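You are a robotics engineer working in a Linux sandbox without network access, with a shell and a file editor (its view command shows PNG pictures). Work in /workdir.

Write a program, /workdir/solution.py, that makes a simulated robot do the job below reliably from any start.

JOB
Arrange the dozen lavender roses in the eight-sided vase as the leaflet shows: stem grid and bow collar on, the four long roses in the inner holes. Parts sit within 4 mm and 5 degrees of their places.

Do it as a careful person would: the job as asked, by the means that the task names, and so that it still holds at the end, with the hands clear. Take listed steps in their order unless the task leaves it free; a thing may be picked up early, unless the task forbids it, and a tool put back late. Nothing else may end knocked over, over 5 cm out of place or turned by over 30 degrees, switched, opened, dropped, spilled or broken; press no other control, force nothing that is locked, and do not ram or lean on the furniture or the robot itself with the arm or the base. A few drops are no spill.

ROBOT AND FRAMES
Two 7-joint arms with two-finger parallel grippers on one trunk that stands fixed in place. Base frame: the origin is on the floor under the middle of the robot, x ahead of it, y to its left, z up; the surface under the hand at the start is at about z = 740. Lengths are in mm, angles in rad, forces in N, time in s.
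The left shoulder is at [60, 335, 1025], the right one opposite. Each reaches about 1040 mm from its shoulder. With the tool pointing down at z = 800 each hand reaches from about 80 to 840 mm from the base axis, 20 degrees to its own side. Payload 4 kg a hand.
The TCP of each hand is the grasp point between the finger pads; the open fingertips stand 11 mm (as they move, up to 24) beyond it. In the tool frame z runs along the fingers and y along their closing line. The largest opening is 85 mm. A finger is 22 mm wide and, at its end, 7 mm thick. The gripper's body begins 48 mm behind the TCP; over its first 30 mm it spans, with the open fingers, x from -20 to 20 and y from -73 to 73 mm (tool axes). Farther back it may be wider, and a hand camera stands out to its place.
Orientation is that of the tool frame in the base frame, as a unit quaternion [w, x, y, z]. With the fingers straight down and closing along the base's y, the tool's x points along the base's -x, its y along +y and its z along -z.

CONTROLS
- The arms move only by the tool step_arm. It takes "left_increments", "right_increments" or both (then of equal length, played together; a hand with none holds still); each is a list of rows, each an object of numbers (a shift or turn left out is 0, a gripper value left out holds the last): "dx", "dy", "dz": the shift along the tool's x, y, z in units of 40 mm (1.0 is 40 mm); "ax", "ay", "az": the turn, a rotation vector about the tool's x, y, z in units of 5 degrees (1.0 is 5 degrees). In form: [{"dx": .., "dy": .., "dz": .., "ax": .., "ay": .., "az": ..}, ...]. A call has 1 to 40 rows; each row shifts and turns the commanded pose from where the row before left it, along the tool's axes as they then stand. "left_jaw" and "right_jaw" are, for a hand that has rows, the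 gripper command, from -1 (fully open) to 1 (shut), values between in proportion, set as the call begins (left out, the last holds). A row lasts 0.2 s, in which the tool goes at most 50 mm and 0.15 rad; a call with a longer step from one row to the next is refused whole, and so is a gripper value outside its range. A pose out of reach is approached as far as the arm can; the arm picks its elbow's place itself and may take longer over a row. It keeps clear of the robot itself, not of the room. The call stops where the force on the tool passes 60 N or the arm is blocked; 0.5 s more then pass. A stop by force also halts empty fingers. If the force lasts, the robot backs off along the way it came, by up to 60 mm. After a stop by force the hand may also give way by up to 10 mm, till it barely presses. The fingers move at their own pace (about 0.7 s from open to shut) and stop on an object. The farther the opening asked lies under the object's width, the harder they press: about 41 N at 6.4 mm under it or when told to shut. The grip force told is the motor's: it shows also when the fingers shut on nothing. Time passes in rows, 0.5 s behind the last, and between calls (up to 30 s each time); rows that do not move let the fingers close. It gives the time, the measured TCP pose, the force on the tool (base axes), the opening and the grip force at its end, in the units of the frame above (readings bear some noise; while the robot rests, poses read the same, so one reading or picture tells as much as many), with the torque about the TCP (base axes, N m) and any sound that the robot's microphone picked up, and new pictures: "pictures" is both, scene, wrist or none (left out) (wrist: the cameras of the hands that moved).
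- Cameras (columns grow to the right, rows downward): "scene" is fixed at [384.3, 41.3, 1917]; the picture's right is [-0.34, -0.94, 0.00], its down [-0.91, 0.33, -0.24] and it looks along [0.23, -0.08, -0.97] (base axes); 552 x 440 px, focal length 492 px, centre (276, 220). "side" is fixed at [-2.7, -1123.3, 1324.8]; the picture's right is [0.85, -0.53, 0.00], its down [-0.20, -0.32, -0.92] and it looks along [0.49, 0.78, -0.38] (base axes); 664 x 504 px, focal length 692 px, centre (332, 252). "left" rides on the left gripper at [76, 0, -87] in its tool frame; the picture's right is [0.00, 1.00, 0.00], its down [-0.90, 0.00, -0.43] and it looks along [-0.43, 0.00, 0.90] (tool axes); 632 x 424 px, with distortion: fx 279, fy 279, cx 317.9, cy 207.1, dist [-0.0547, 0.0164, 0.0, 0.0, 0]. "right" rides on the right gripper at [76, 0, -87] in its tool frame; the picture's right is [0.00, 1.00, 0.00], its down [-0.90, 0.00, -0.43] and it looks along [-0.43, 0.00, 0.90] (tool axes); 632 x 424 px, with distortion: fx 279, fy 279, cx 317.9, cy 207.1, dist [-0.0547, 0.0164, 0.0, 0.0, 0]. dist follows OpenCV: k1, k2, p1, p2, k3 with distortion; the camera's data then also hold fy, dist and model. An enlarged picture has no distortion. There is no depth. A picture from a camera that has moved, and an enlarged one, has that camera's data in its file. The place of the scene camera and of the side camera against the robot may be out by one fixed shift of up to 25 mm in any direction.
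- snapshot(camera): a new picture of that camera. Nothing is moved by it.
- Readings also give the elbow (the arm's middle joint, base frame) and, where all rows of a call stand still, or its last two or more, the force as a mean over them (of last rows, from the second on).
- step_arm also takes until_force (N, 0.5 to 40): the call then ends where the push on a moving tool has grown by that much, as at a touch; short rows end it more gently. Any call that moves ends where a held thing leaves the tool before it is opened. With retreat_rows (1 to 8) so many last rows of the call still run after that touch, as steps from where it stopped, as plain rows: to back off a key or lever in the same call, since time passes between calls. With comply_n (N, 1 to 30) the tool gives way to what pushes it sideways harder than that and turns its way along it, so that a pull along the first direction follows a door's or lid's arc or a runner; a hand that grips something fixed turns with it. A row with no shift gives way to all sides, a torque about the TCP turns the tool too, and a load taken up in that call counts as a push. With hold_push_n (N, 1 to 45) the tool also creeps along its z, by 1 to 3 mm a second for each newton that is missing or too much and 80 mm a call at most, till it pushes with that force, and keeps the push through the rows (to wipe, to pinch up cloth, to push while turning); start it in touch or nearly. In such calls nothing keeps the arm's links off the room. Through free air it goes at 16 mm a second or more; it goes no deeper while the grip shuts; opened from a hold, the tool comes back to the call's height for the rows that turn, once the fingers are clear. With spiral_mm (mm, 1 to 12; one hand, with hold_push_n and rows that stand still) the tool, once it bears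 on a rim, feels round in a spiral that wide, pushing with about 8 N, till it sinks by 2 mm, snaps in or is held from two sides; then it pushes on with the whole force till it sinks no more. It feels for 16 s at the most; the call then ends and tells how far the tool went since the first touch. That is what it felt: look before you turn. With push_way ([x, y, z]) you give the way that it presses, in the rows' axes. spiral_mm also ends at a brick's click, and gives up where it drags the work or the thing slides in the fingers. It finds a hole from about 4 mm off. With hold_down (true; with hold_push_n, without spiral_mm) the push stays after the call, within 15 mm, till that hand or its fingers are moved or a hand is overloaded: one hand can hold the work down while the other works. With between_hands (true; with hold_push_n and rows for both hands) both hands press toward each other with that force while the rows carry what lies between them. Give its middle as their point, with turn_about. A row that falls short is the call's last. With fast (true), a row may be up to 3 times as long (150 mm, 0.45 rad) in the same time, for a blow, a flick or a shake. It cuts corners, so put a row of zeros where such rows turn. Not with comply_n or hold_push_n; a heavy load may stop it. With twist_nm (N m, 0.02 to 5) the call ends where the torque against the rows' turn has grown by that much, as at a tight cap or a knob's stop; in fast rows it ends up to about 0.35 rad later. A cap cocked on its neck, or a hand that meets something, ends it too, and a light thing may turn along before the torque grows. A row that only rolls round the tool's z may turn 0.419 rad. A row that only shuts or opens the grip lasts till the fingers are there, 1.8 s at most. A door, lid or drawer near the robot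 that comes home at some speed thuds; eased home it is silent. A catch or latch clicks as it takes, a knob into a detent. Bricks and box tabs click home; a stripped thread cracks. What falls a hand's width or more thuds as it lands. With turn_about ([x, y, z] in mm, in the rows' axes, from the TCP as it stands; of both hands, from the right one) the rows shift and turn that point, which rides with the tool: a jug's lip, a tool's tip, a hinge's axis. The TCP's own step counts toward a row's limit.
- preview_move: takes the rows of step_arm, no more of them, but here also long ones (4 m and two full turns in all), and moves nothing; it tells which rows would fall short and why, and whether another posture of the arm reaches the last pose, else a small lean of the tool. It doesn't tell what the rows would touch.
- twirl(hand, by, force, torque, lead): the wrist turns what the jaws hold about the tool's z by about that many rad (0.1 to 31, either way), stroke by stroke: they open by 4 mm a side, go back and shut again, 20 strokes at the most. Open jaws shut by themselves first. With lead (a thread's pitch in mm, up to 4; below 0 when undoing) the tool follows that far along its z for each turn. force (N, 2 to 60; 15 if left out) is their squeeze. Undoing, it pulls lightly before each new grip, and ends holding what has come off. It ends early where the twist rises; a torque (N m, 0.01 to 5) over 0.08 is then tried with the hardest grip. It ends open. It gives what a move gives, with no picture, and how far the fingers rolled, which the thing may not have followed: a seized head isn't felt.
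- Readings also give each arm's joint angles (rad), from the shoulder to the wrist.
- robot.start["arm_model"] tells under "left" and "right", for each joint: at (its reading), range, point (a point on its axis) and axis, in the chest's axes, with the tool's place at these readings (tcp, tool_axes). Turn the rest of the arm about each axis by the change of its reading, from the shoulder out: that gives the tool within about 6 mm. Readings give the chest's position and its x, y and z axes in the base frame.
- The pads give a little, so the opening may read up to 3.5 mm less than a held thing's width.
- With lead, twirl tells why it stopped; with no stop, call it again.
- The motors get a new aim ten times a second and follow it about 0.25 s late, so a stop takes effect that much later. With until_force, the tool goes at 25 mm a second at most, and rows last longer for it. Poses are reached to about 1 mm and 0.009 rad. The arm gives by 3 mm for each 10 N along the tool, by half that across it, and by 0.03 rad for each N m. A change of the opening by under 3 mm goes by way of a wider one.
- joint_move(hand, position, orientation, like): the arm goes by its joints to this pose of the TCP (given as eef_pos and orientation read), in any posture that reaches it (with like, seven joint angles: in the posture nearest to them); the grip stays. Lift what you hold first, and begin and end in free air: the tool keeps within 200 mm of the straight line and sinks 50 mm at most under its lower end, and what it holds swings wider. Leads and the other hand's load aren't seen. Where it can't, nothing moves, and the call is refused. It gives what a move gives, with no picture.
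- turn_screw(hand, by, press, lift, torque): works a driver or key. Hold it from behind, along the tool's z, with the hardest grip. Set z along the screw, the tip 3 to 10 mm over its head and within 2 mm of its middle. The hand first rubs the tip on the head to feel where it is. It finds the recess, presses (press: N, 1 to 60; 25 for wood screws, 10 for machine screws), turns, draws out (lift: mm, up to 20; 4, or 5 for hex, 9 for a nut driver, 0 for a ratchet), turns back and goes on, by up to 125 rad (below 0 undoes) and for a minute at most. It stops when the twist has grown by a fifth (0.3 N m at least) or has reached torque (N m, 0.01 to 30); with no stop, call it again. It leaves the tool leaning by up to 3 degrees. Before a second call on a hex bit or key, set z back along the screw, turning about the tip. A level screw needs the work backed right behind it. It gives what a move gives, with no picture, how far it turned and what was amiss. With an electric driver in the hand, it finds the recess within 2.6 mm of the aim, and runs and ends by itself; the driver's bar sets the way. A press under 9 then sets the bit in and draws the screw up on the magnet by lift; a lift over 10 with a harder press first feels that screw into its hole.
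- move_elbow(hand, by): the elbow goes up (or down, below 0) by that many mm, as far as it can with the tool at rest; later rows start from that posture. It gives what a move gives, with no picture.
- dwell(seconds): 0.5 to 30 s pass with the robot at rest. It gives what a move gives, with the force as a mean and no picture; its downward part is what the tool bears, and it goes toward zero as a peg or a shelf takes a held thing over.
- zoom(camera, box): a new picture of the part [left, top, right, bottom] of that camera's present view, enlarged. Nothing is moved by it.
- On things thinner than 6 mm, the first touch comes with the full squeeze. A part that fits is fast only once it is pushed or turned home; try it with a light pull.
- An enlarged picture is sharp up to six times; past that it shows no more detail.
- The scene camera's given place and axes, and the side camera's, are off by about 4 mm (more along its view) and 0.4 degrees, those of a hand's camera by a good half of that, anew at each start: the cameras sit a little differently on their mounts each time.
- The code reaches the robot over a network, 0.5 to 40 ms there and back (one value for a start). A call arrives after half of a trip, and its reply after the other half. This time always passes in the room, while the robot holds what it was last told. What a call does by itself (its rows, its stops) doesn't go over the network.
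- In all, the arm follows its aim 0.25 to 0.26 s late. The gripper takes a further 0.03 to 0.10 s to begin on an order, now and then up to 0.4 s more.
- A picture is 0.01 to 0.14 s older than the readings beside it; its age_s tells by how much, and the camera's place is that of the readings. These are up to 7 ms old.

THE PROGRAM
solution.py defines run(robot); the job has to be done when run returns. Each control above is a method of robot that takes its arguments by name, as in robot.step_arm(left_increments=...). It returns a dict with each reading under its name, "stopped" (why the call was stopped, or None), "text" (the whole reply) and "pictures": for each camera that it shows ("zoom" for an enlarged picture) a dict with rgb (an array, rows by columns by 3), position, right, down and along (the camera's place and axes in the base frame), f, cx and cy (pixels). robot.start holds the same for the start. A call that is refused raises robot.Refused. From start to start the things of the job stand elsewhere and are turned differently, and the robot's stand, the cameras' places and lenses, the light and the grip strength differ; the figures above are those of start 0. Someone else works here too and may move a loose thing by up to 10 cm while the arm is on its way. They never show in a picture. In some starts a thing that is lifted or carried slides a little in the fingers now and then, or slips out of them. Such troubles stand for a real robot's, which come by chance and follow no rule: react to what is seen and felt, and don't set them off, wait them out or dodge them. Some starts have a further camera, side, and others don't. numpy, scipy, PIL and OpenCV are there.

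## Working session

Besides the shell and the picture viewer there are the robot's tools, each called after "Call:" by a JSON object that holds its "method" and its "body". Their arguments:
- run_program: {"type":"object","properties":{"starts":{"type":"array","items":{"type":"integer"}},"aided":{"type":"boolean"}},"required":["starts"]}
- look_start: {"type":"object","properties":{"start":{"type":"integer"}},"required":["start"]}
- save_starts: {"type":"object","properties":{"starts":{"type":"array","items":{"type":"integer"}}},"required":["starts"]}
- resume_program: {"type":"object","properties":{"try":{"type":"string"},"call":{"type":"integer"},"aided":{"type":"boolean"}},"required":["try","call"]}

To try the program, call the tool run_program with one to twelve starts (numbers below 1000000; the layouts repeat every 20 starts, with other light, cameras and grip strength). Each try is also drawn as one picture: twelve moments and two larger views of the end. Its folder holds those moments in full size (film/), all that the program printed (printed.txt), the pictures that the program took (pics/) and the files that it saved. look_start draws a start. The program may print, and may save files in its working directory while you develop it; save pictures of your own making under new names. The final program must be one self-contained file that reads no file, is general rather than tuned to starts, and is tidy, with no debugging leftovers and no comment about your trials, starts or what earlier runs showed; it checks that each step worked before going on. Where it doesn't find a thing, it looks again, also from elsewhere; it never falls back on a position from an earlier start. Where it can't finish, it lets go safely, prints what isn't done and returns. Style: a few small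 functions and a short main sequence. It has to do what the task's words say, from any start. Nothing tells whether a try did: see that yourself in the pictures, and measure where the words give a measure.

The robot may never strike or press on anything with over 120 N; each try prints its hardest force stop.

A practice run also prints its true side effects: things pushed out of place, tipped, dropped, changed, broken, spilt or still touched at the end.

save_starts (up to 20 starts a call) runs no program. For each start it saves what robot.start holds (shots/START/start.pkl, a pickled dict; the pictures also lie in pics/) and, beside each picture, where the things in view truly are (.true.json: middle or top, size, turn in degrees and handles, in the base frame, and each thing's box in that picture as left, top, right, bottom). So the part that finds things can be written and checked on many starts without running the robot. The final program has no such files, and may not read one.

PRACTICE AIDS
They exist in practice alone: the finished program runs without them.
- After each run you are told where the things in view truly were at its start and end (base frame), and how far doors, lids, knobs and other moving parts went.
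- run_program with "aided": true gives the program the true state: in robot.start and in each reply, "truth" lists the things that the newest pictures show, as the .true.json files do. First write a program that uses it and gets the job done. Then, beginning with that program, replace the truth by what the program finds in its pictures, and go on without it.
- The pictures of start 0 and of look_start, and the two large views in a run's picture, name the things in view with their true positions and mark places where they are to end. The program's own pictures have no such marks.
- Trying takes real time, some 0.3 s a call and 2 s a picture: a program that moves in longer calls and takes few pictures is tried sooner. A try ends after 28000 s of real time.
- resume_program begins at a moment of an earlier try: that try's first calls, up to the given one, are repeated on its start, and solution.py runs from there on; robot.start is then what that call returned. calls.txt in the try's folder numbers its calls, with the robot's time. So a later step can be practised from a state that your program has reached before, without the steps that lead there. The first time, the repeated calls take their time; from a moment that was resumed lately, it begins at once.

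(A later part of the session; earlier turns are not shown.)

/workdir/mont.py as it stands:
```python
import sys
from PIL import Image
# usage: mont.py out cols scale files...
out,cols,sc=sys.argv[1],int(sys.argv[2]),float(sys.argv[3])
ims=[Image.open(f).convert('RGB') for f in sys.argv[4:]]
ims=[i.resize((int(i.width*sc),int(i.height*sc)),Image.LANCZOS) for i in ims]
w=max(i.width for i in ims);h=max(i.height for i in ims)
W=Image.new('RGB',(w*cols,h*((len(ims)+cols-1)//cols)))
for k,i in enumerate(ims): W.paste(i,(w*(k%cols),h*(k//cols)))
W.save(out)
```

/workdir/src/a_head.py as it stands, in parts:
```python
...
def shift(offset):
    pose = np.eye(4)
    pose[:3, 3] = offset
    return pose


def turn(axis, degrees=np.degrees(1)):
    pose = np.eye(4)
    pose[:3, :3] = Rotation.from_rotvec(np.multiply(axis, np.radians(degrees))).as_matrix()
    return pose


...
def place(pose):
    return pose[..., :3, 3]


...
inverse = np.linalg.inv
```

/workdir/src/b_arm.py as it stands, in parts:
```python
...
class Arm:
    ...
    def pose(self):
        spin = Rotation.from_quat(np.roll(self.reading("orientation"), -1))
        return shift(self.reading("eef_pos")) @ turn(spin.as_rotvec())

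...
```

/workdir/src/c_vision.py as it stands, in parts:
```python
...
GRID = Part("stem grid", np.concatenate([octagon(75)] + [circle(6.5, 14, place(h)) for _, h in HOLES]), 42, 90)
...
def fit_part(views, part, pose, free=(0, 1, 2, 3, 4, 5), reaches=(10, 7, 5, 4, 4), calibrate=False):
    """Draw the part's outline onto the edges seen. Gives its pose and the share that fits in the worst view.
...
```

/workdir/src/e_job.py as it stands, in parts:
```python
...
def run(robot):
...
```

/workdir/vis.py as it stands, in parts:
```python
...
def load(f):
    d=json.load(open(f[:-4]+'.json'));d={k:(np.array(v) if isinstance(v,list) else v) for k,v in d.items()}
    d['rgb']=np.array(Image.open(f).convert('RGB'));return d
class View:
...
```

```bash
cd /workdir && cat src/e_job.py src/z_dev.py mock.py vis.py; ls runs
```

```text
# ---------------------------------------------------------------- the work cell

# Upright cylinders (x, y, radius, bottom, top) to keep out of. The room's are given from the vase.
TRUNK = [[60, 330, 55, 0, 980], [60, -330, 55, 0, 980], [-20, 0, 45, 0, 2500]]
ROOM = np.array([[9520, 0, 9000, 0, 2500]]                                            # wall and sill
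                + [[470, y, 110, 0, 1030] for y in range(-140, 200, 80)]              # leaflet
                + [[x, 660, 110, 0, 1030] for x in range(-230, 130, 80)], float)      # neighbouring leaflet


class Cell:
    """The robot, and what is known of the arrangement so far."""

    def __init__(self, robot):
        self.robot, self.state = robot, robot.start
        self.arms = {1: Arm(self, "left"), -1: Arm(self, "right")}
        self.mounts = {name: np.eye(4) for name in ("left", "right", "scene")}
        between_hands = (place(self.arms[1].pose) + place(self.arms[-1].pose)) / 2
        between_hands[2] = TABLE + VASE.height
        self.vase = max((match_part(View(robot.start["pictures"][name]), VASE, between_hands, 350)
                         for name in ("left", "right")), key=lambda entry: entry[0])[1]
        self.middle = np.r_[place(self.vase)[:2], TABLE]
        self.grid = self.collar = None
        self.planted = []
        self.watching = None

    def posts(self):
        vase = [*place(self.vase)[:2], 84, 0, TABLE + 235]
        roses = [Rose(HOLES[i][0], self.grid @ HOLES[i][1] @ frame(-DEPTH * Z, Z, X)) for i in self.planted]
        return np.vstack([vase, TRUNK, ROOM + np.r_[self.middle[:2], 0, 0, 0]]
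                         + [posts_around(rose.balls(DEPTH + 20)) for rose in roses])

    def view(self, camera, zoom=None):
        """A new picture; with zoom, of just that share of the middle."""
        if zoom:
            middle = np.array(self.robot.start["pictures"][camera]["rgb"].shape[1::-1]) / 2
            box = np.r_[middle * (1 - zoom), middle * (1 + zoom)].astype(int).tolist()
            return View(self.robot.zoom(camera=camera, box=box)["pictures"]["zoom"], self.mounts[camera])
        return View(self.robot.snapshot(camera=camera)["pictures"][camera], self.mounts[camera])


def aim_camera(arm, target, heading, tilt, distance):
    """Point the hand's camera at the target, about along that heading and that far tilted from straight down."""
    arm.travel([(abs(swing) / 25 + abs(tip) / 8 + abs(back) / 40,
                 [shift(target) @ turn(Z, heading + swing) @ turn(Y, -tilt - tip) @ DOWN
                  @ shift(-(distance + back) * Z) @ inverse(CAMERA)])
                for swing, tip, back in product((0, 20, -20, 45, -45), (0, 8, -8, 20), (0, 50, -50))])


def park(arm):
    """Take the hand out of the other one's way."""
    spot = arm.cell.middle + [-60, arm.side * 440, 370]
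    if norm(place(arm.pose) - spot) > 100:
        arm.travel([(abs(yaw) / 90 + ahead / 80, [shift(spot + ahead * X) @ turn(Z, arm.side * (yaw - 90)) @ DOWN])
                    for yaw, ahead in product((0, 40, -40), (0, 80))])


def measure_part(arm, part, rough, free=(0, 1, 2, 3, 4, 5)):
    """Look closely at a part that is about at this pose. Gives its pose, or None if it is not there."""
    aim_camera(arm, place(rough), -50 * arm.side, 20, 260)
    view = arm.cell.view(arm.name, 0.6)
    pose, share = fit_part([view], part, match_part(view, part, place(rough), 60)[1], free)
    if share < 0.5:
        return None
    return turn_to_bow(view, pose) if part is COLLAR else pose


def overviews(arm, spots):
    """Pictures from above these spots of the table, given from its middle."""
    for x, y in spots:
        try:
            aim_camera(arm, arm.cell.middle + [x, y * arm.side, 0], -50 * arm.side, 25, 480)
        except Setback:
            continue
        yield arm.cell.view(arm.name)


def seek_part(arm, part):
    """Search the table for a part and measure it."""
    cell = arm.cell
    for view in chain([cell.view("scene")], overviews(arm, [(0, -50), (250, 0), (50, 250), (50, -300)])):
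        score, rough = match_part(view, part, cell.middle + part.height * Z, 450)
        pose = measure_part(arm, part, rough, (0, 1, 5) if part is VASE else range(6)) if score > 0.3 else None
        if pose is not None:
            return pose
    raise Setback(f"the {part.name} is not to be found")


def calibrate(arm):
    """Find how the hand's camera sits on its mount, from three views of the grid."""
    cell = arm.cell
    park(arm.other)
    grid, views = seek_part(arm, GRID), []
    for heading, tilt, distance in ((0, 12, 280), (45, 45, 200), (110, 25, 240)):
        aim_camera(arm, place(grid), -heading * arm.side, tilt, distance)
        views.append(cell.view(arm.name, 0.5))
    if fit_part(views, GRID, grid, reaches=(14, 10, 7, 5, 4, 4), calibrate=True)[1] < 0.6:
        raise Setback("the views of the grid disagree")
    cell.mounts[arm.name] = inverse(views[0].given) @ views[0].pose


# ---------------------------------------------------------------- grid and collar

def above(pose, height):
    return shift(height * Z) @ pose


def take(arm, grasp, opening, width):
    """Come down on a grasp, shut the jaws on something about that wide and lift it off the table."""
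    arm.jaws(opening)
    arm.glide(above(grasp, 40))
    blocked = arm.glide(grasp, 25, touch=5) and place(arm.pose)[2] > place(grasp)[2] + 4
    if blocked or abs(arm.jaws(0) - width) > 3:
        arm.jaws(opening)
        arm.glide(above(grasp, 110))
        raise Setback("the grasp missed")
    gripping = arm.pose
    arm.glide(above(grasp, 30), 40)
    arm.glide(above(grasp, 130))
    return gripping


def part_in_hand(arm, part, expected):
    """The pose of a held part in the tool frame, as the hand's own camera sees it."""
    if arm.reading("gripper_width") < 4:
        raise Setback(f"the {part.name} slipped out")
    pose, share = fit_part([arm.cell.view(arm.name)], part, arm.pose @ expected, reaches=(30, 20, 14, 10, 7, 5, 4))
    if share < 0.2:
        raise Setback(f"the {part.name} sits badly in the fingers")
    return inverse(arm.pose) @ pose


def ring_balls(pose, radius, depth):
    return carry_balls(pose, np.c_[circle(radius - depth / 2, 12, (0, 0, -depth / 2))[:, 0], [0.7 * depth] * 12])


def nearest_turn(pose, period, axis, heading):
    """The pose turned by whole periods so that one of its axes comes nearest to a heading."""
    return pose @ turn(Z, period * round(wrap(heading - bearing(pose[:3, :3] @ axis)) / period))


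def apart(pose, other):
    """Distance and angle between two poses."""
    return norm(place(pose) - place(other)), np.degrees(Rotation.from_matrix((inverse(pose) @ other)[:3, :3]).magnitude())


def fit_grid(cell):
    arm = cell.arms[1]
    park(arm.other)
    cell.vase = seek_part(arm, VASE)
    grid = seek_part(arm, GRID)
    grasps = [grid @ shift((FINGERTIP + 3) * Z) @ turn(Z, yaw) @ DOWN for yaw in range(0, 360, 15)]
    grasp = arm.travel([(0, [above(g, 110), g]) for g in grasps])[1]
    held = inverse(take(arm, grasp, 45, 17)) @ grid
    arm.load = ring_balls(held, 75, GRID.height)
    seat = nearest_turn(above(cell.vase, 6), 45, X, bearing(grid[:3, 0]))
    arm.travel([(0, [above(seat, height) @ inverse(held) for height in (110, 50)])])
    held = part_in_hand(arm, GRID, held)
    arm.glide(above(seat, 45) @ inverse(held))
    arm.glide(above(seat, -4) @ inverse(held), 20, touch=7)
    arm.jaws(45)
    arm.glide(above(arm.aim, 80))
    cell.grid = measure_part(arm, GRID, seat)


def fit_collar(cell):
    arm = cell.arms[1]
    collar = seek_part(arm, COLLAR)
    grasps = [collar @ turn(Z, angle) @ shift([0, 74, FINGERTIP - 15]) @ turn(Z, flip) @ DOWN
              for angle, flip in product((82.5, 97.5, -82.5, -97.5), (0, 180))]
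    grasp = arm.travel([(0, [above(g, 110), g]) for g in grasps])[1]
    held = inverse(take(arm, grasp, 32, 14.5)) @ collar
    arm.load = ring_balls(held, 85, COLLAR.height)
    seat = nearest_turn(above(cell.grid, 3), 90, -Y, 180)
    arm.travel([(0, [above(seat, height) @ inverse(held) for height in (100, 50)])])
    held = part_in_hand(arm, COLLAR, held)
    arm.glide(above(seat, 40) @ inverse(held))
    arm.glide(above(seat, 8) @ inverse(held), 15, touch=4)
    arm.jaws(26)
    arm.glide(above(arm.aim, 80))
    cell.collar = measure_part(arm, COLLAR, seat)


# ---------------------------------------------------------------- planting roses

DEPTH = 190.0                   # from a hole's mouth to the floor of the vase


def seek_rose(arm, length):
    """The rose of this length that lies nearest to the vase on the arm's side."""
    cell = arm.cell
    aim_camera(arm, cell.middle + [80, 330 * arm.side, 0], 90 * arm.side, 20, 430)
    roses = [rose for rose in find_roses(cell.view(arm.name), cell.middle) if rose.length == length]
    roses = [rose for rose in roses if (carry(rose.pose, 320 * X) - cell.middle)[1] * arm.side > 0]
    if not roses:
        raise Setback("no rose is to be found")
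    return min(roses, key=lambda rose: norm(carry(rose.pose, 320 * X) - cell.middle))


def stem_grasp(rose, along, roll):
    """A grasp from above, that far from the cut end, with the fingertips just clear of the table."""
    point = carry(rose.pose, along * X)
    depth = min(13, point[2] - TABLE - 2.5 - 0.3 * abs(roll))
    return frame(point, rose.pose[:3, 0], -Z) @ turn(X, roll) @ shift((depth - FINGERTIP) * Z)


def pick_rose(arm, rose):
    """Lift the rose by its stem. Gives the rose in the tool frame."""
    best = 350 if rose.length == LONG else 305
    options = list(product((best, best + 15, best - 25, best + 40), (0, 10, -10)))
    grasps = [stem_grasp(rose, *option) for option in options]
    chosen = arm.travel([(abs(along - best) / 40 + abs(roll) / 10, [above(g, 120), g])
                         for (along, roll), g in zip(options, grasps)])[1]
    along, roll = next(option for option, g in zip(options, grasps) if g is chosen)
    stem = trace_stem(arm.cell.view(arm.name), rose.pose @ shift((along - 120) * X), 220, 4)
    if stem is None:
        raise Setback("the rose has been moved")
    rose = Rose(rose.length, stem @ shift(carry(inverse(stem), place(rose.pose))[0] * X))
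    held = inverse(take(arm, stem_grasp(rose, along, roll), 22, 6.3)) @ rose.pose
    return Rose(rose.length, frame(place(held) * [1, 0, 1], held[:3, 0] * [1, 0, 1], -Z))


def inspect_rose(arm, held):
    """Hold the rose upright beside the vase and let the other hand's camera measure it anew."""
    cell = arm.cell
    arm.load = held.balls()
    end = place(cell.grid) + [0, 190 * arm.side, 30]
    arm.travel([(abs(heading - 100) / 20, [frame(end, Z, carry(turn(Z, heading * arm.side), X)) @ inverse(held.pose)])
                for heading in (80, 90, 100, 110)])
    if arm.reading("gripper_width") < 3:
        raise Setback("the rose slipped out")
    view = cell.view(arm.other.name)
    stem = trace_stem(view, arm.pose @ held.pose @ turn(X, 90), norm(place(held.pose)), 25)
    if stem is None:
        raise Setback("the stem does not show")
    return Rose(held.length, inverse(arm.pose) @ stem @ turn(X, -90))


def insert_rose(arm, held, mouth):
    """Feed the stem down the hole till it stands on the floor of the vase. Tells whether it did."""
    def holding(height, out):
        return frame(carry(mouth, height * Z), mouth[:3, 2], out) @ inverse(held.pose)

    arm.load = held.balls()
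    choices = []
    for heading in arm.side * np.arange(55, 140, 7):
        out = carry(turn(Z, heading), X)
        poses = [holding(height, out) for height in np.linspace(35, -DEPTH, 5)]
        choices.append((abs(wrap(heading - bearing(mouth[:3, 0]))) / 40, [shift(130 * out) @ poses[0]] + poses))
    outside, hover = arm.travel(choices)[:2]
    out = unit(place(outside) - place(hover))
    arm.glide(hover)
    mend = np.zeros(3)
    for height in (20, 8):
        arm.glide(shift(mend) @ holding(height, out), 40)
        mend += 0.5 * (carry(mouth, height * Z) - place(arm.pose @ held.pose))
    touched = arm.glide(shift(mend) @ holding(-25, out), 20, touch=4) or arm.glide(holding(-DEPTH - 25, out), 25, touch=5)
    depth = -place(inverse(mouth) @ arm.pose @ held.pose)[2]
    if touched and depth > DEPTH - 15:
        arm.jaws(18)
        arm.load = NO_LOAD
        arm.glide(shift(130 * out) @ arm.aim)
        return True
    arm.glide(hover, 50)
    arm.glide(outside)
    return False


def plant_rose(cell, hole):
    length, mouth = HOLES[hole]
    arm = cell.arms[side_of(cell, hole)]
    if cell.watching is not arm.other:
        park(arm)
        aim_camera(arm.other, place(cell.grid) + [0, 150 * arm.side, 90], 40 * arm.side, 68, 340)
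        arm.other.jaws(85)
        cell.watching = arm.other
    held = pick_rose(arm, seek_rose(arm, length))
    for _ in range(3):
        held = inspect_rose(arm, held)
        if insert_rose(arm, held, cell.grid @ mouth):
            cell.planted.append(hole)
            return
    raise Setback("the stem does not find its hole")


def side_of(cell, hole):
    return 1 if wrap(bearing((cell.grid @ HOLES[hole][1])[:3, 0]) + 5) > 0 else -1


def planting_order(cell):
    """Long roses first; on each side first the holes that the hand must reach past their neighbours."""
    def rank(hole):
        length, mouth = HOLES[hole]
        return -length, side_of(cell, hole) * (-1 if length == LONG else 1), abs((cell.grid @ mouth)[1, 0])
    return sorted(range(len(HOLES)), key=rank)


def run(robot):
    cell = Cell(robot)
    calibrate(cell.arms[-1])
    calibrate(cell.arms[1])
    fit_grid(cell)
    fit_collar(cell)
    for hole in planting_order(cell):
        plant_rose(cell, hole)


# ======================= DEV HOOKS
import time as _time, functools as _ft
np.set_printoptions(precision=1, suppress=True, linewidth=200)
_G = {}
def _fmt(v):
    if isinstance(v, np.ndarray) and v.shape == (4, 4):
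        return f"<{place(v)} {np.round(Rotation.from_matrix(v[:3, :3]).as_euler('ZYX', degrees=True), 1)}>"
    if isinstance(v, Rose): return f"Rose{v.length:.0f}{_fmt(v.pose)}"
    if isinstance(v, (Arm, Part)): return v.name
    if isinstance(v, tuple): return '(' + ' '.join(map(_fmt, v)) + ')'
    if isinstance(v, (float, np.floating)): return f"{v:.2f}"
    if isinstance(v, (list, View, Cell, range)) or callable(v): return ''
    return str(v)
def _t(): return f"{_G['cell'].state['time']:.0f}/{_G['spy'].n}" if 'cell' in _G else ''
def _truth():
    new = []
    for t in _G['cell'].state.get('truth') or []:
        k = (t['name'][:5], *t['centre'], t['yaw'], t['tilt'])
        if not any(o[0] == k[0] and max(abs(a - b) for a, b in zip(o[1:4], k[1:4])) < 2.5 for o in _G.setdefault('seen', [])):
            _G['seen'].append(k); new.append(k)
    if new and _G['spy'].n > 3: print('      TRUE', ' '.join('%s(%d,%d,%d y%d t%d)' % k for k in new))
def _wrap(name, args=True):
    f = globals().get(name)
    if f is None: return
    def g(*a, **k):
        try: r = f(*a, **k)
        except Setback as e:
            print(_t(), name, 'SETBACK', e); _truth(); raise
        print(_t(), name, ' '.join(_fmt(x) for x in a if args or not isinstance(x, (np.ndarray, Rose, tuple))), '->', _fmt(r), flush=True)
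        if 'cell' in _G: _truth()
        return r
    globals()[name] = g
for _n in 'match_part fit_part turn_to_bow calibrate take seek_rose pick_rose inspect_rose insert_rose plant_rose fit_grid fit_collar track_top put_back'.split(): _wrap(_n, False)
for _n in 'part_in_hand'.split(): _wrap(_n)
_init = Cell.__init__
def _ci(self, robot): _init(self, robot); _G['cell'] = self; _truth()
Cell.__init__ = _ci
_glide = Arm.glide
def _gl(self, pose, speed=100, touch=None):
    r = _glide(self, pose, speed, touch)
    if touch: print('   ', _t(), 'glide touch', r, place(self.pose), 'left', place(self.pose) - place(pose), 'F', self.reading('wrist_force'), 'w', self.reading('gripper_width'))
    return r
Arm.glide = _gl
class _Spy:
    def __init__(s, r): s.r, s.start, s.Refused, s.n = r, r.start, r.Refused, 0
    def __getattr__(s, n):
        def f(**k):
            try: o = getattr(s.r, n)(**k)
            except s.Refused as e: print('   REFUSED', n, e); raise
            s.n += 1
            for l in o['text'].split('\n'):
                if l.startswith('heard'): print('   ', o['time'], s.n, n, l)
            if o['stopped'] and 'as was asked' not in o['stopped']: print('    STOP', o['time'], s.n, n, o['stopped'])
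            return o
        return f
_run = run
def run(robot):
    _G['spy'] = _Spy(robot); t0 = _time.time()
    try: _run(_G['spy'])
    finally:
        c = _G['cell']
        print('mounts', {k: _fmt(v) for k, v in c.mounts.items()}, 'real', round(_time.time() - t0), 'cpu', round(_time.process_time()))
        if 'side' in robot.start['pictures']: robot.snapshot(camera='side')
        print('END', ' '.join('%s(%d,%d,%d y%d t%d)' % (t['name'][:5], *t['centre'], t['yaw'], t['tilt']) for t in robot.snapshot(camera='scene').get('truth') or []))
        print('.' * 2400)
import pickle,numpy as np
from kin import *
class Mock:
    class Refused(Exception): pass
    def __init__(s,n):
        s.start=pickle.load(open(f'shots/{n}/start.pkl','rb'));s.start['truth']=[]
        s.K={h:Kin(s.start,h) for h in('left','right')};s.st=dict(s.start)
    def set(s,h,q):
        p,R,_,_=s.K[h].fk(q);s.st=dict(s.st)
        s.st[h+'_eef_pos']=p[0];s.st[h+'_orientation']=Rot.from_matrix(R[0]).as_quat(scalar_first=True);s.st[h+'_joint angles']=q[0]
    def joint_move(s,hand,position,orientation,like):
        q,ok=s.K[hand].ik(np.array(position),Rot.from_quat(orientation,scalar_first=True).as_matrix(),np.array(like))
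        s.st['time']=round(s.st['time']+np.abs(q[0]-s.st[hand+'_joint angles']).max()*3+.6,1);s.set(hand,q);return s.st
    def step_arm(s,**k):
        for h in s.K:
            for r in k.get(h+'_increments',[]):
                q=np.array(s.st[h+'_joint angles']);p,R,_,_=s.K[h].fk(q)
                v=np.array([r.get(a,0) for a in('dx','dy','dz','ax','ay','az')])
                q,ok=s.K[h].ik(p[0]+R[0]@v[:3]*40,R[0]@Rot.from_rotvec(np.radians(v[3:]*5)).as_matrix(),q,it=4,margin=0.02);s.set(h,q);s.st['time']=round(s.st['time']+.2,1)
        return s.st
    def snapshot(s,**k): return s.st
    zoom=snapshot
import numpy as np, cv2, json
from scipy.spatial.transform import Rotation as Rot
from scipy.optimize import least_squares
from PIL import Image
def load(f):
    d=json.load(open(f[:-4]+'.json'));d={k:(np.array(v) if isinstance(v,list) else v) for k,v in d.items()}
    d['rgb']=np.array(Image.open(f).convert('RGB'));return d
class View:
    def __init__(s,pic,mount=np.zeros(6)):
        s.rgb=pic['rgb'];s.img=np.log(cv2.GaussianBlur(s.rgb.astype(np.float32),(0,0),0.8)+12)
        s.R0=Rot.from_matrix(np.array([pic['right'],pic['down'],pic['along']]).T).as_matrix();s.c0=np.array(pic['position'],float)
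        s.f=np.array([pic['f'],pic.get('fy',pic['f'])]);s.pp=np.array([pic['cx'],pic['cy']])-0.5;s.k=pic.get('dist',[0,0])[:2]
        s.mount(mount)
    def mount(s,m):
        s.c=s.c0+s.R0@m[:3];s.R=s.R0@Rot.from_rotvec(m[3:]).as_matrix();return s
    def px(s,P):
        v=(np.asarray(P)-s.c)@s.R;u=v[...,:2]/np.maximum(v[...,2:],1);r=np.minimum((u**2).sum(-1,keepdims=True),4)
        return u*(1+s.k[0]*r+s.k[1]*r*r)*s.f+s.pp
    def at(s,uv,img=None):
        uv=uv.astype(np.float32)
        return cv2.remap(s.img if img is None else img,uv[...,0],uv[...,1],cv2.INTER_LINEAR,borderMode=cv2.BORDER_REPLICATE)
    def edges(s,P,T,reach):
        u=s.px(P);t=s.px(P+T)-u;n=t[:,::-1]*[1,-1];n/=np.linalg.norm(n,axis=1)[:,None]
        o=np.arange(-reach,reach+.01,.25);L=u[:,None]+o[:,None]*n[:,None]
        g=np.linalg.norm(s.at(L+n[:,None])-s.at(L-n[:,None]),axis=2)
        k=(g*(1-.5*(o/reach)**2)).argmax(1);st=g[np.arange(len(g)),k]
        return u+o[k,None]*n,n,(st>0.08)&(k>0)&(k<len(o)-1)
def circle(r,n,c=(0,0,0)):
    a=np.arange(n)*2*np.pi/n
    return np.c_[r*np.cos(a),r*np.sin(a),0*a]+c,np.c_[-np.sin(a),np.cos(a),0*a]
def octagon(r,n=12,z=0):
    c=circle(r,8,(0,0,z))[0];d=np.roll(c,-1,0)-c;t=np.linspace(.06,.94,n)
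    return (c[:,None]+t[:,None]*d[:,None]).reshape(-1,3),np.repeat(d/np.linalg.norm(d[0]),n,0)
def join(parts): return tuple(np.concatenate(x) for x in zip(*parts))
def Rz(a): return Rot.from_euler('z',a,degrees=True).as_matrix()
def grid_model(R=75,ro=49.6,ri=24.2,rh=6.7):
    H=[Rz(45+90*k)@[ri,0,0] for k in range(4)]+[Rz(22.5+45*k)@[ro,0,0] for k in range(8)]
    return join([octagon(R)]+[circle(rh,16,h) for h in H])
002_start0
003_start5
004_start5
005_start5
006_start5
007_start5
008_start5
009_start5
```

View /workdir/start0/pics/000_scene.png

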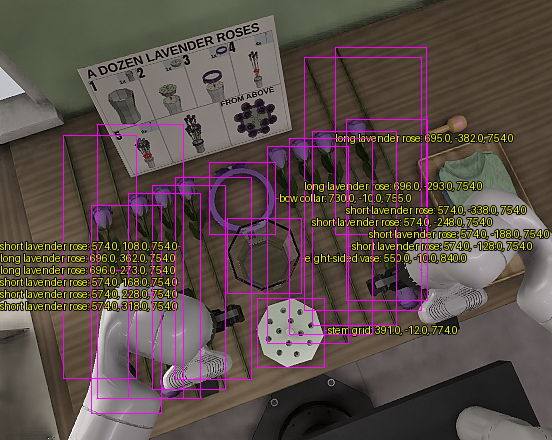

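View /workdir/start0/pics/000_side.png

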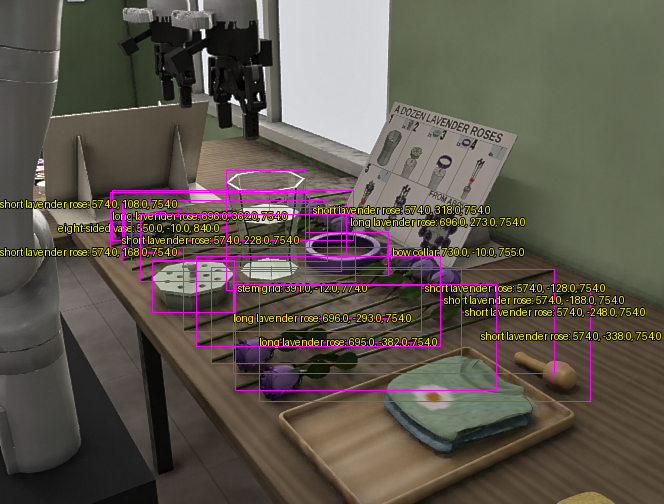

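```bash
cd /workdir && grep -v '^\.\.\.' runs/009*/printed.txt; cat runs/009*/calls.txt | cut -c1-110; ls runs/009*/ runs/009*/pics; cat shots/0/pics/*scene.true.json | head -c 2500
```

```text
 match_part  vase 350 -> (0.50 <[453.2  36.2 940. ] [24.  0.  0.]>)
 match_part  vase 350 -> (0.70 <[447.2  38.2 940. ] [24.  0.  0.]>)
11/4 match_part  stem grid 450 -> (0.73 <[291.2  28.2 782. ] [24.  0.  0.]>)
      TRUE ribbo(380,696,853 y-180 t0)
15/7 match_part  stem grid 60 -> (0.64 <[291.2  38.2 782. ] [24.  0.  0.]>)
15/7 fit_part  stem grid  -> (<[291.6  37.6 782.8] [22.6  0.1 -0. ]> 0.96)
27/15 fit_part  stem grid -> (<[291.5  39.8 781.8] [22.6 -0.1 -0. ]> 0.97)
27/15 calibrate right -> None
39/20 match_part  stem grid 450 -> (0.72 <[291.2  28.2 782. ] [24.  0.  0.]>)
      TRUE folde(464,-508,775 y-90 t0)
52/25 match_part  stem grid 60 -> (0.59 <[291.2  38.2 782. ] [24.  0.  0.]>)
52/25 fit_part  stem grid  -> (<[290.7  39.3 787.3] [22.7 -0.1 -0.3]> 0.99)
62/32 fit_part  stem grid -> (<[292.9  41.4 783.9] [22.6  0.1  0. ]> 0.93)
62/32 calibrate left -> None
62/33 match_part  vase 450 -> (0.72 <[451.2  28.2 940. ] [21.  0.  0.]>)
67/36 match_part  vase 60 -> (0.76 <[451.2  40.2 940. ] [24.  0.  0.]>)
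67/36 fit_part  vase -> (<[451.4  40.6 940. ] [22.6  0.   0. ]> 0.91)
67/37 match_part  stem grid 450 -> (0.72 <[291.2  28.2 782. ] [24.  0.  0.]>)
72/40 match_part  stem grid 60 -> (0.62 <[293.2  40.2 782. ] [24.  0.  0.]>)
72/40 fit_part  stem grid  -> (<[292.9  41.3 784.2] [22.6 -0.1  0.1]> 0.98)
    80/45 glide touch False [292.5  41.4 810.8] left [-0.4  0.2 -0.4] F [ 0.7 -0.1  0.3] w 45.2
84/48 take SETBACK the grasp missed
      TRUE stem (298,87,774 y-68 t0)
84/48 fit_grid SETBACK the grasp missed
mounts {'left': '<[ 2.9 -0.   3.1] [ 0.1 -0.   0.3]>', 'right': '<[1.9 1.  1.1] [-0.  -0.2 -0.1]>', 'scene': '<[0. 0. 0.] [0. 0. 0.]>'} real 92 cpu 8
END eight(450,40,840 y-67 t0) stem (298,87,774 y-68 t0) bow c(630,40,755 y90 t0) long (596,412,754 y180 t88) long (596,323,754 y180 t88) long (596,-243,754 y180 t88) long (596,-332,754 y180 t88) short(474,368,754 y0 t87) short(474,278,754 y0 t87) short(474,218,754 y0 t87) short(474,158,754 y0 t87) short(474,-78,754 y0 t87) short(474,-138,754 y0 t87) short(474,-198,754 y0 t87) short(474,-288,754 y0 t87) folde(464,-508,775 y-90 t0)
Traceback (most recent call last):
  File "solution.py", line 890, in run
    try: _run(_G['spy'])
         ~~~~^^^^^^^^^^^
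  File "solution.py", line 826, in run
    fit_grid(cell)
    ~~~~~~~~^^^^^^
  File "solution.py", line 857, in g
    try: r = f(*a, **k)
             ~^^^^^^^^^
  File "solution.py", line 678, in fit_grid
    held = inverse(take(arm, grasp, 45, 17)) @ grid
                   ~~~~^^^^^^^^^^^^^^^^^^^^
  File "solution.py", line 857, in g
    try: r = f(*a, **k)
             ~^^^^^^^^^
  File "solution.py", line 640, in take
    raise Setback("the grasp missed")
<run_path>.Setback: the grasp missed
1 4.1 s joint_move
2 7.8 s joint_move
3 11.4 s joint_move
4 11.5 s snapshot
5 13.6 s joint_move
6 14.9 s joint_move
7 14.9 s zoom
8 17.7 s joint_move
9 17.7 s zoom
10 19.5 s joint_move
11 22.0 s joint_move
12 22.0 s zoom
13 24.9 s joint_move
14 26.9 s joint_move
15 26.9 s zoom
16 30.2 s joint_move
17 33.3 s joint_move
18 36.2 s joint_move
19 39.1 s joint_move
20 39.1 s snapshot
21 43.7 s joint_move
22 47.2 s joint_move
23 50.7 s joint_move
24 52.5 s joint_move
25 52.5 s zoom
26 54.8 s joint_move
27 54.8 s zoom
28 57.8 s joint_move
29 57.8 s zoom
30 60.2 s joint_move
31 61.8 s joint_move
32 61.8 s zoom
33 61.9 s snapshot
34 64.4 s joint_move
35 67.0 s joint_move
36 67.1 s zoom
37 67.1 s snapshot
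38 70.1 s joint_move
39 71.9 s joint_move
40 72.0 s zoom
41 74.4 s joint_move
42 75.9 s joint_move
43 77.0 s step_arm
44 78.4 s step_arm
45 80.5 s step_arm
46 81.6 s step_arm
47 82.7 s step_arm
48 84.4 s step_arm
49 84.4 s snapshot
50 84.5 s snapshot
runs/009_start5/:
calls.txt
film
film.png
pics
printed.txt
solution.py

runs/009_start5/pics:
000_left.json
000_left.png
000_right.json
000_right.png
000_scene.json
000_scene.png
000_side.json
000_side.png
005_scene.json
005_scene.png
008_zoom.json
008_zoom.png
011_zoom.json
011_zoom.png
014_zoom.json
014_zoom.png
018_zoom.json
018_zoom.png
025_scene.json
025_scene.png
032_zoom.json
032_zoom.png
034_zoom.json
034_zoom.png
037_zoom.json
037_zoom.png
040_zoom.json
040_zoom.png
041_scene.json
041_scene.png
045_zoom.json
045_zoom.png
046_scene.json
046_scene.png
049_zoom.json
049_zoom.png
060_side.json
060_side.png
061_scene.json
061_scene.png
{"time_s": 0.0, "things": [{"name": "eight-sided vase", "centre": [550.0, -10.0, 840.0], "size": [148.0, 148.0, 200.0], "yaw": -68.0, "tilt": 0, "foot_top_z": [740.0, 940.0], "box": [227, 218, 301, 293]}, {"name": "stem grid", "centre": [391.0, -12.0, 774.0], "size": [150.0, 150.0, 69.0], "yaw": -70.0, "tilt": 0, "foot_top_z": [740.0, 809.0], "box": [257, 298, 324, 367]}, {"name": "bow collar", "centre": [730.0, -10.0, 755.0], "size": [162.0, 175.0, 31.0], "yaw": 90.0, "tilt": 0, "foot_top_z": [740.0, 771.0], "box": [209, 162, 275, 234]}, {"name": "long lavender rose", "centre": [696.0, 362.0, 754.0], "size": [50.0, 50.0, 699.0], "yaw": 180.0, "tilt": 88, "foot_top_z": [718.0, 790.0], "box": [63, 135, 136, 378]}, {"name": "long lavender rose", "centre": [696.0, 273.0, 754.0], "size": [50.0, 50.0, 699.0], "yaw": 180.0, "tilt": 88, "foot_top_z": [718.0, 790.0], "box": [97, 124, 183, 398]}, {"name":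 "long lavender rose", "centre": [696.0, -293.0, 754.0], "size": [50.0, 50.0, 699.0], "yaw": 180.0, "tilt": 88, "foot_top_z": [718.0, 790.0], "box": [304, 57, 421, 310]}, {"name": "long lavender rose", "centre": [695.0, -382.0, 754.0], "size": [50.0, 50.0, 699.0], "yaw": 180.0, "tilt": 88, "foot_top_z": [718.0, 790.0], "box": [335, 47, 426, 234]}, {"name": "short lavender rose", "centre": [574.0, 318.0, 754.0], "size": [50.0, 50.0, 499.0], "yaw": 0.0, "tilt": 87, "foot_top_z": [718.0, 790.0], "box": [91, 205, 161, 413]}, {"name": "short lavender rose", "centre": [574.0, 228.0, 754.0], "size": [50.0, 50.0, 499.0], "yaw": 0.0, "tilt": 87, "foot_top_z": [718.0, 790.0], "box": [128, 193, 200, 398]}, {"name": "short lavender rose", "centre": [574.0, 168.0, 754.0], "size": [50.0, 50.0, 499.0], "yaw": 0.0, "tilt": 87, "foot_top_z": [718.0, 790.0], "box": [152, 185, 225, 389]}, {"name": "short lavender rose", "centre": [574.0, 108.0, 754.0], "size": [50.0, 50.0, 499.0], "yaw": 0.0, "tilt": 87, "foot_top_z": [718.0, 790.0], "box": [175, 177, 251, 379]}, {"name": "short lavender rose", "centre": [574.0, -128.0, 754.0], "size": [50.0, 50.0, 499.0], "yaw": 0.0, "tilt": 87, "foot_top_z": [718.0, 790.0], "box": [267, 146, 348, 343]}, {"name": "short lavender rose", "centre": [574.0, -188.0, 754.0], "size": [50.0, 50.0, 499.0], "yaw": 0.0, "tilt": 87, "foot_top_z": [718.0, 790.0], "box": [289, 138, 372, 334]}, {"name": "short lavender rose", "centre": [574.0, -248.0, 754.0], "size": [50.0, 50.0, 499.0], "yaw": 0.0, "tilt": 87, "foot_top_z": [718.0, 790.0], "box": [312, 131, 396, 
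```

```bash
cd /workdir && python3 mont.py /tmp/m.png 3 0.6 runs/009*/pics/0{11,14,18,34,37,40}_zoom.png && cat > t4.py <<'E'
import sys; sys.argv=['x']
import importlib.util,subprocess
subprocess.run('cat src/[a-y]_*.py > lib.py',shell=True)
from lib import *
from vis import load
np.set_printoptions(precision=2,suppress=True,linewidth=200)
def f(v): return f"<{place(v)} {np.round(Rotation.from_matrix(v[:3, :3]).as_euler('ZYX', degrees=True), 2)}>"
g=shift([292,40,782])@turn(Z,22.6)
for ids in ([11,14,18],[8,11,14,18],[34,37,40],[32,34,37,40,49]):
  for free in (range(6),(0,1,5)):
    vs=[View(load(f'runs/009_start5/pics/{i:03d}_zoom.png')) for i in ids]
    p,s=fit_part(vs,GRID,g,free=free,reaches=(14,10,7,5,4,4),calibrate=True)
    print(ids,f(p),round(s,2),f(inverse(vs[0].given)@vs[0].pose))
    for v in vs:
        q,s=fit_part([v],GRID,p); print('     ',f(q),round(s,2),place(v.pose),v.pose[:3,2],v.pose[:3,0])
E
python3 t4.py
```

```text
[11, 14, 18] <[291.51  39.86 781.83] [22.56 -0.05 -0.04]> 0.97 <[1.98 1.08 1.08] [-0.01 -0.17 -0.07]>
      <[291.52  39.85 781.99] [22.57  0.12  0.11]> 0.98 [ 233.69   39.48 1055.48] [ 0.21 -0.   -0.98] [ 0.  1. -0.]
      <[291.54  39.89 781.79] [22.56 -0.08 -0.02]> 0.97 [190.28 -60.02 923.8 ] [ 0.5   0.5  -0.71] [-0.71  0.71 -0.  ]
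      <[291.49  39.86 781.88] [22.55 -0.01 -0.15]> 0.97 [246.12 -52.06 998.88] [ 0.19  0.38 -0.9 ] [-0.9   0.43 -0.  ]
[11, 14, 18] <[291.54  39.85 782.  ] [22.51  0.    0.  ]> 0.96 <[1.91 1.38 0.93] [ 0.05 -0.16 -0.02]>
      <[291.55  39.84 782.17] [22.51  0.18  0.16]> 0.98 [ 233.95   39.41 1055.69] [ 0.21 -0.   -0.98] [ 0.  1. -0.]
      <[291.55  39.85 781.98] [22.52 -0.02  0.02]> 0.97 [190.4  -60.   924.12] [ 0.5   0.5  -0.71] [-0.71  0.71 -0.  ]
      <[291.52  39.86 782.05] [22.5   0.05 -0.15]> 0.97 [246.27 -51.9  999.14] [ 0.19  0.38 -0.91] [-0.9   0.43 -0.  ]
[8, 11, 14, 18] <[291.55  39.93 781.92] [22.98 -0.09 -0.23]> 0.97 <[1.77 1.33 1.07] [-0.46 -0.11 -0.02]>
      <[291.61  39.8  782.26] [22.98 -0.   -0.28]> 0.96 [ 232.58  -37.12 1025.64] [ 0.22  0.26 -0.94] [-0.77  0.63 -0.01]
      <[291.57  39.92 782.04] [23.03  0.19  0.13]> 0.98 [ 233.93   39.27 1055.54] [ 0.21 -0.   -0.98] [-0.01  1.   -0.  ]
      <[291.59  39.95 781.87] [22.92 -0.15 -0.29]> 0.97 [190.55 -60.05 923.99] [ 0.5   0.5  -0.71] [-0.71  0.7  -0.01]
      <[291.47  39.95 781.93] [22.99 -0.08 -0.29]> 0.97 [246.41 -51.94 998.99] [ 0.18  0.38 -0.91] [-0.91  0.42 -0.01]
[8, 11, 14, 18] <[291.61  39.92 782.  ] [22.7  0.   0. ]> 0.96 <[1.61 1.48 1.  ] [-0.12 -0.08 -0.01]>
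      <[291.7   39.8  782.35] [22.66  0.1  -0.14]> 0.96 [ 232.77  -37.14 1025.76] [ 0.22  0.26 -0.94] [-0.77  0.64 -0.  ]
      <[291.61  39.94 782.11] [22.7   0.19  0.18]> 0.98 [ 234.06   39.11 1055.64] [ 0.21  0.   -0.98] [-0.  1.  0.]
      <[291.63  39.91 781.98] [22.7  -0.03 -0.04]> 0.97 [190.7  -60.12 924.14] [ 0.5   0.5  -0.71] [-0.71  0.71 -0.  ]
      <[291.52  39.96 782.01] [22.7   0.07 -0.15]> 0.98 [246.6  -51.92 999.12] [ 0.18  0.38 -0.91] [-0.9   0.43 -0.  ]
[34, 37, 40] <[292.86  41.4  783.91] [22.58  0.06  0.05]> 0.93 <[ 2.89 -0.03  3.04] [ 0.12 -0.02  0.26]>
      <[292.85  41.41 783.94] [22.61  0.04  0.03]> 0.98 [ 233.91   43.58 1059.02] [ 0.21 -0.   -0.98] [ 0.  1. -0.]
      <[292.89  41.37 783.83] [22.54  0.09  0.  ]> 0.94 [209.52 126.25 945.15] [ 0.42 -0.43 -0.8 ] [ 0.71  0.7  -0.  ]
      <[292.83  41.44 784.05] [22.59 -0.01  0.11]> 0.99 [ 251.24  131.88 1002.53] [ 0.18 -0.38 -0.91] [ 0.91  0.42 -0.  ]
[34, 37, 40] <[292.74  41.28 782.  ] [22.58  0.    0.  ]> 0.92 <[ 2.56 -2.49  4.96] [ 0.14  0.02 -0.12]>
      <[292.67  41.27 781.92] [22.61 -0.34 -0.1 ]> 0.98 [ 231.91   43.25 1056.62] [ 0.21 -0.   -0.98] [ 0.  1. -0.]
      <[292.94  41.04 781.61] [22.55 -0.09 -0.32]> 0.93 [208.71 126.58 942.13] [ 0.43 -0.43 -0.8 ] [ 0.71  0.7  -0.  ]
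      <[292.68  41.34 781.93] [22.59 -0.06 -0.26]> 0.99 [250.34 133.02 999.74] [ 0.18 -0.39 -0.9 ] [ 0.91  0.42 -0.  ]
[32, 34, 37, 40, 49] <[292.72  41.28 783.23] [22.7   0.04 -0.02]> 0.95 <[ 2.57 -0.73  3.66] [-0.    0.03  0.18]>
      <[292.64  41.19 783.37] [22.72 -0.09 -0.1 ]> 0.99 [ 237.23   98.22 1023.41] [ 0.22 -0.26 -0.94] [0.77 0.64 0.  ]
      <[292.69  41.3  783.26] [22.76 -0.06  0.03]> 0.98 [ 233.36   43.26 1058.26] [ 0.21 -0.   -0.98] [ 0.  1. -0.]
      <[292.81  41.21 783.08] [22.67  0.09 -0.08]> 0.92 [209.17 126.15 944.24] [ 0.42 -0.43 -0.8 ] [ 0.71  0.71 -0.  ]
      <[292.68  41.43 783.3 ] [22.72 -0.03  0.02]> 0.99 [ 250.8   132.08 1001.67] [ 0.18 -0.38 -0.91] [ 0.91  0.42 -0.  ]
      <[292.71  41.26 783.48] [22.71 -0.09  0.02]> 0.98 [ 235.94   97.83 1023.02] [ 0.22 -0.26 -0.94] [0.76 0.65 0.  ]
[32, 34, 37, 40, 49] <[292.66  41.23 782.  ] [22.67  0.    0.  ]> 0.92 <[ 2.37 -2.31  4.96] [ 0.04  0.06 -0.06]>
      <[292.58  41.16 781.96] [22.68 -0.19 -0.3 ]> 0.99 [ 236.41   98.9  1021.65] [ 0.22 -0.26 -0.94] [0.77 0.64 0.  ]
      <[292.59  41.24 781.92] [22.71 -0.29 -0.05]> 0.98 [ 232.09   43.06 1056.66] [ 0.21 -0.   -0.98] [ 0.  1. -0.]
      <[292.87  41.   781.61] [22.64 -0.04 -0.29]> 0.94 [208.68 126.35 942.25] [ 0.43 -0.43 -0.8 ] [ 0.71  0.71 -0.  ]
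      <[292.61  41.35 781.89] [22.68 -0.07 -0.23]> 0.99 [250.24 132.79 999.82] [ 0.18 -0.39 -0.91] [ 0.91  0.42 -0.  ]
      <[292.65  41.22 782.05] [22.67 -0.21 -0.19]> 0.98 [ 235.12   98.51 1021.26] [ 0.22 -0.26 -0.94] [0.76 0.64 0.  ]
```

View /tmp/m.png

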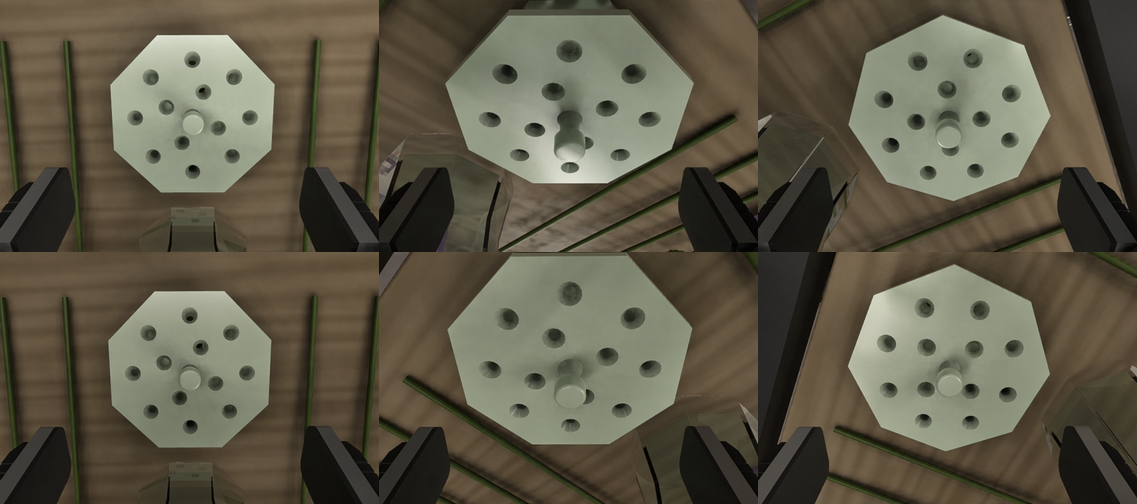

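```bash
cd /workdir && for f in $(ls runs/00[2-8]*/pics/*zoom.json | head -40); do python3 - $f <<'E'
import json,sys
from PIL import Image
d=json.load(open(sys.argv[1]));print(sys.argv[1],Image.open(sys.argv[1][:-5]+'.png').size,{k:d[k] for k in d if k in('f','fy','cx','cy','along')})
E
done; grep -n "zoom" runs/00[2-8]*/solution.py | cut -c1-200 | head -20; cat runs/009*/pics/011_zoom.json
```

```text
runs/002_start0/pics/001_zoom.json (664, 504) {'along': [0.491, 0.7824, -0.383], 'f': 2180.9, 'cx': 7.5, 'cy': 494.6}
runs/002_start0/pics/002_zoom.json (664, 504) {'along': [0.491, 0.7824, -0.383], 'f': 1768.2, 'cx': 490.3, 'cy': 282.6}
runs/002_start0/pics/003_zoom.json (664, 504) {'along': [0.491, 0.7824, -0.383], 'f': 4597.3, 'cx': 1241.7, 'cy': 49.5}
runs/002_start0/pics/004_zoom.json (664, 504) {'along': [0.491, 0.7824, -0.383], 'f': 4597.3, 'cx': 245.7, 'cy': 248.7}
runs/002_start0/pics/005_zoom.json (664, 504) {'along': [0.491, 0.7824, -0.383], 'f': 3064.9, 'cx': 473.7, 'cy': -226.1}
runs/002_start0/pics/006_zoom.json (552, 440) {'along': [0.2253, -0.0804, -0.971], 'f': 1180.9, 'cx': 494.4, 'cy': 514.0}
runs/003_start5/pics/001_zoom.json (552, 440) {'along': [0.2804, -0.0308, -0.9594], 'f': 2771.1, 'cx': 662.4, 'cy': 1087.4}
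runs/003_start5/pics/002_zoom.json (552, 440) {'along': [0.2804, -0.0308, -0.9594], 'f': 2645.2, 'cx': 130.5, 'cy': 1085.6}
runs/003_start5/pics/003_zoom.json (552, 440) {'along': [0.2804, -0.0308, -0.9594], 'f': 3062.8, 'cx': 674.0, 'cy': 873.7}
runs/003_start5/pics/004_zoom.json (552, 440) {'along': [0.2804, -0.0308, -0.9594], 'f': 2909.7, 'cx': 115.9, 'cy': 896.2}
runs/003_start5/pics/009_zoom.json (632, 421) {'along': [-0.0032, -0.0008, -1.0], 'f': 547.0, 'cx': 321.8, 'cy': 214.9}
runs/003_start5/pics/012_zoom.json (632, 421) {'along': [0.0023, 0.0023, -1.0], 'f': 547.0, 'cx': 321.8, 'cy': 214.9}
runs/003_start5/pics/014_zoom.json (632, 421) {'along': [0.0107, 0.0081, -0.9999], 'f': 680.5, 'cx': 323.3, 'cy': 215.8}
runs/004_start5/pics/004_zoom.json (632, 421) {'along': [0.0016, -0.0055, -1.0], 'f': 541.8, 'cx': 315.7, 'cy': 212.8}
runs/004_start5/pics/006_zoom.json (632, 421) {'along': [0.2116, 0.3674, -0.9057], 'f': 541.8, 'cx': 315.7, 'cy': 212.8}
runs/004_start5/pics/010_zoom.json (632, 421) {'along': [0.0024, 0.708, -0.7062], 'f': 541.8, 'cx': 315.7, 'cy': 212.8}
runs/004_start5/pics/013_zoom.json (632, 421) {'along': [0.4946, 0.2852, -0.821], 'f': 541.8, 'cx': 315.7, 'cy': 212.8}
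runs/004_start5/pics/025_zoom.json (664, 504) {'along': [0.5232, -0.746, -0.412], 'f': 913.5, 'cx': 385.1, 'cy': 338.3}
runs/004_start5/pics/028_zoom.json (664, 504) {'along': [0.5232, -0.746, -0.412], 'f': 913.5, 'cx': 385.1, 'cy': 338.3}
runs/004_start5/pics/034_zoom.json (632, 421) {'along': [0.5818, 0.6944, -0.4234], 'f': 541.8, 'cx': 315.7, 'cy': 212.8}
runs/004_start5/pics/037_zoom.json (632, 421) {'along': [0.8508, 0.3145, -0.4211], 'f': 541.8, 'cx': 315.7, 'cy': 212.8}
runs/006_start5/pics/013_zoom.json (632, 421) {'along': [0.3812, 0.8226, -0.4219], 'f': 612.9, 'cx': 311.0, 'cy': 262.8}
runs/006_start5/pics/019_zoom.json (632, 421) {'along': [0.381, 0.8228, -0.4218], 'f': 612.9, 'cx': 311.0, 'cy': 262.8}
runs/006_start5/pics/038_zoom.json (632, 421) {'along': [0.3807, 0.8231, -0.4215], 'f': 612.9, 'cx': 311.0, 'cy': 262.8}
runs/006_start5/pics/041_zoom.json (632, 421) {'along': [0.3809, 0.8229, -0.4216], 'f': 612.9, 'cx': 311.0, 'cy': 262.8}
runs/006_start5/pics/046_zoom.json (632, 421) {'along': [0.381, 0.8228, -0.4218], 'f': 612.9, 'cx': 311.0, 'cy': 262.8}
runs/006_start5/pics/069_zoom.json (632, 421) {'along': [0.3809, 0.8229, -0.4217], 'f': 612.9, 'cx': 311.0, 'cy': 262.8}
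runs/006_start5/pics/095_zoom.json (632, 421) {'along': [0.3809, 0.8229, -0.4216], 'f': 612.9, 'cx': 311.0, 'cy': 262.8}
runs/006_start5/pics/125_zoom.json (632, 421) {'along': [0.3809, 0.8229, -0.4216], 'f': 612.9, 'cx': 311.0, 'cy': 262.8}
runs/006_start5/pics/151_zoom.json (632, 421) {'along': [0.3809, 0.8229, -0.4216], 'f': 612.9, 'cx': 311.0, 'cy': 262.8}
runs/006_start5/pics/176_zoom.json (632, 421) {'along': [0.381, 0.8229, -0.4216], 'f': 612.9, 'cx': 311.0, 'cy': 262.8}
runs/006_start5/pics/206_zoom.json (632, 421) {'along': [0.381, 0.8229, -0.4216], 'f': 612.9, 'cx': 311.0, 'cy': 262.8}
runs/006_start5/pics/214_zoom.json (632, 421) {'along': [0.3808, 0.8231, -0.4214], 'f': 612.9, 'cx': 311.0, 'cy': 262.8}
runs/007_start5/pics/048_zoom.json (632, 421) {'along': [0.381, 0.8227, -0.4221], 'f': 612.9, 'cx': 311.0, 'cy': 262.8}
runs/008_start5/pics/049_zoom.json (632, 421) {'along': [0.3807, 0.8226, -0.4225], 'f': 612.9, 'cx': 311.0, 'cy': 262.8}
runs/002_start0/solution.py:5:    robot.zoom(camera='side', box=[340,95,530,255])
runs/002_start0/solution.py:6:    robot.zoom(camera='side', box=[140,160,400,320])
runs/002_start0/solution.py:7:    robot.zoom(camera='side', box=[145,245,245,320])
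runs/002_start0/solution.py:8:    robot.zoom(camera='side', box=[295,215,395,290])
runs/002_start0/solution.py:9:    robot.zoom(camera='side', box=[225,310,375,410])
runs/002_start0/solution.py:10:    robot.zoom(camera='scene', box=[70,10,300,185])
runs/003_start5/solution.py:38:        robot.zoom(camera='scene', box=box)
runs/003_start5/solution.py:46:    robot.zoom(camera='right',box=[160,100,470,310])
runs/003_start5/solution.py:49:    robot.zoom(camera='right',box=[160,100,470,310])
runs/003_start5/solution.py:51:    robot.zoom(camera='right',box=[190,120,440,290])
runs/004_start5/solution.py:84:            t=time.time();r=robot.zoom(camera=h,box=[160,100,476,312]);log.append(r)
runs/004_start5/solution.py:102:        robot.zoom(camera='side',box=[100,50,500,350])
runs/005_start5/solution.py:306:    def zoom(a): robot.zoom(camera=a.name,box=[180,90,460,278])
runs/005_start5/solution.py:312:    L.glide(g);zoom(R)
runs/005_start5/solution.py:313:    print(L.glide(shift(-75*Z)@g,25,8));rep(L,'down');L.jaws(40);L.glide(shift(30*Z)@g);tr(('stem','eight'));zoom(R)
runs/005_start5/solution.py:319:    L.travel([(0,[shift(40*Z)@g2,g2])]);L.glide(g2);zoom(R);tr('bow','left')
runs/005_start5/solution.py:320:    print(L.glide(shift(-60*Z)@g2,15,4));rep(L,'down');zoom(R);L.jaws(26);rep(L,'open');L.glide(shift(30*Z)@g2);tr(('bow','stem','eight'));zoom(R)
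runs/005_start5/solution.py:339:        zoom(R)
runs/005_start5/solution.py:344:    zoom(R)
runs/006_start5/solution.py:309:    def zoom(a): robot.zoom(camera=a.name,box=[180,90,460,278])
{"position": [232.4, 37.5, 1056.3], "right": [0.001, 1.0, 0.0022], "down": [0.9772, -0.0014, 0.2123], "along": [0.2123, 0.0019, -0.9772], "f": 541.6, "cx": 319.7, "cy": 200.7, "age_s": 0.045}
```

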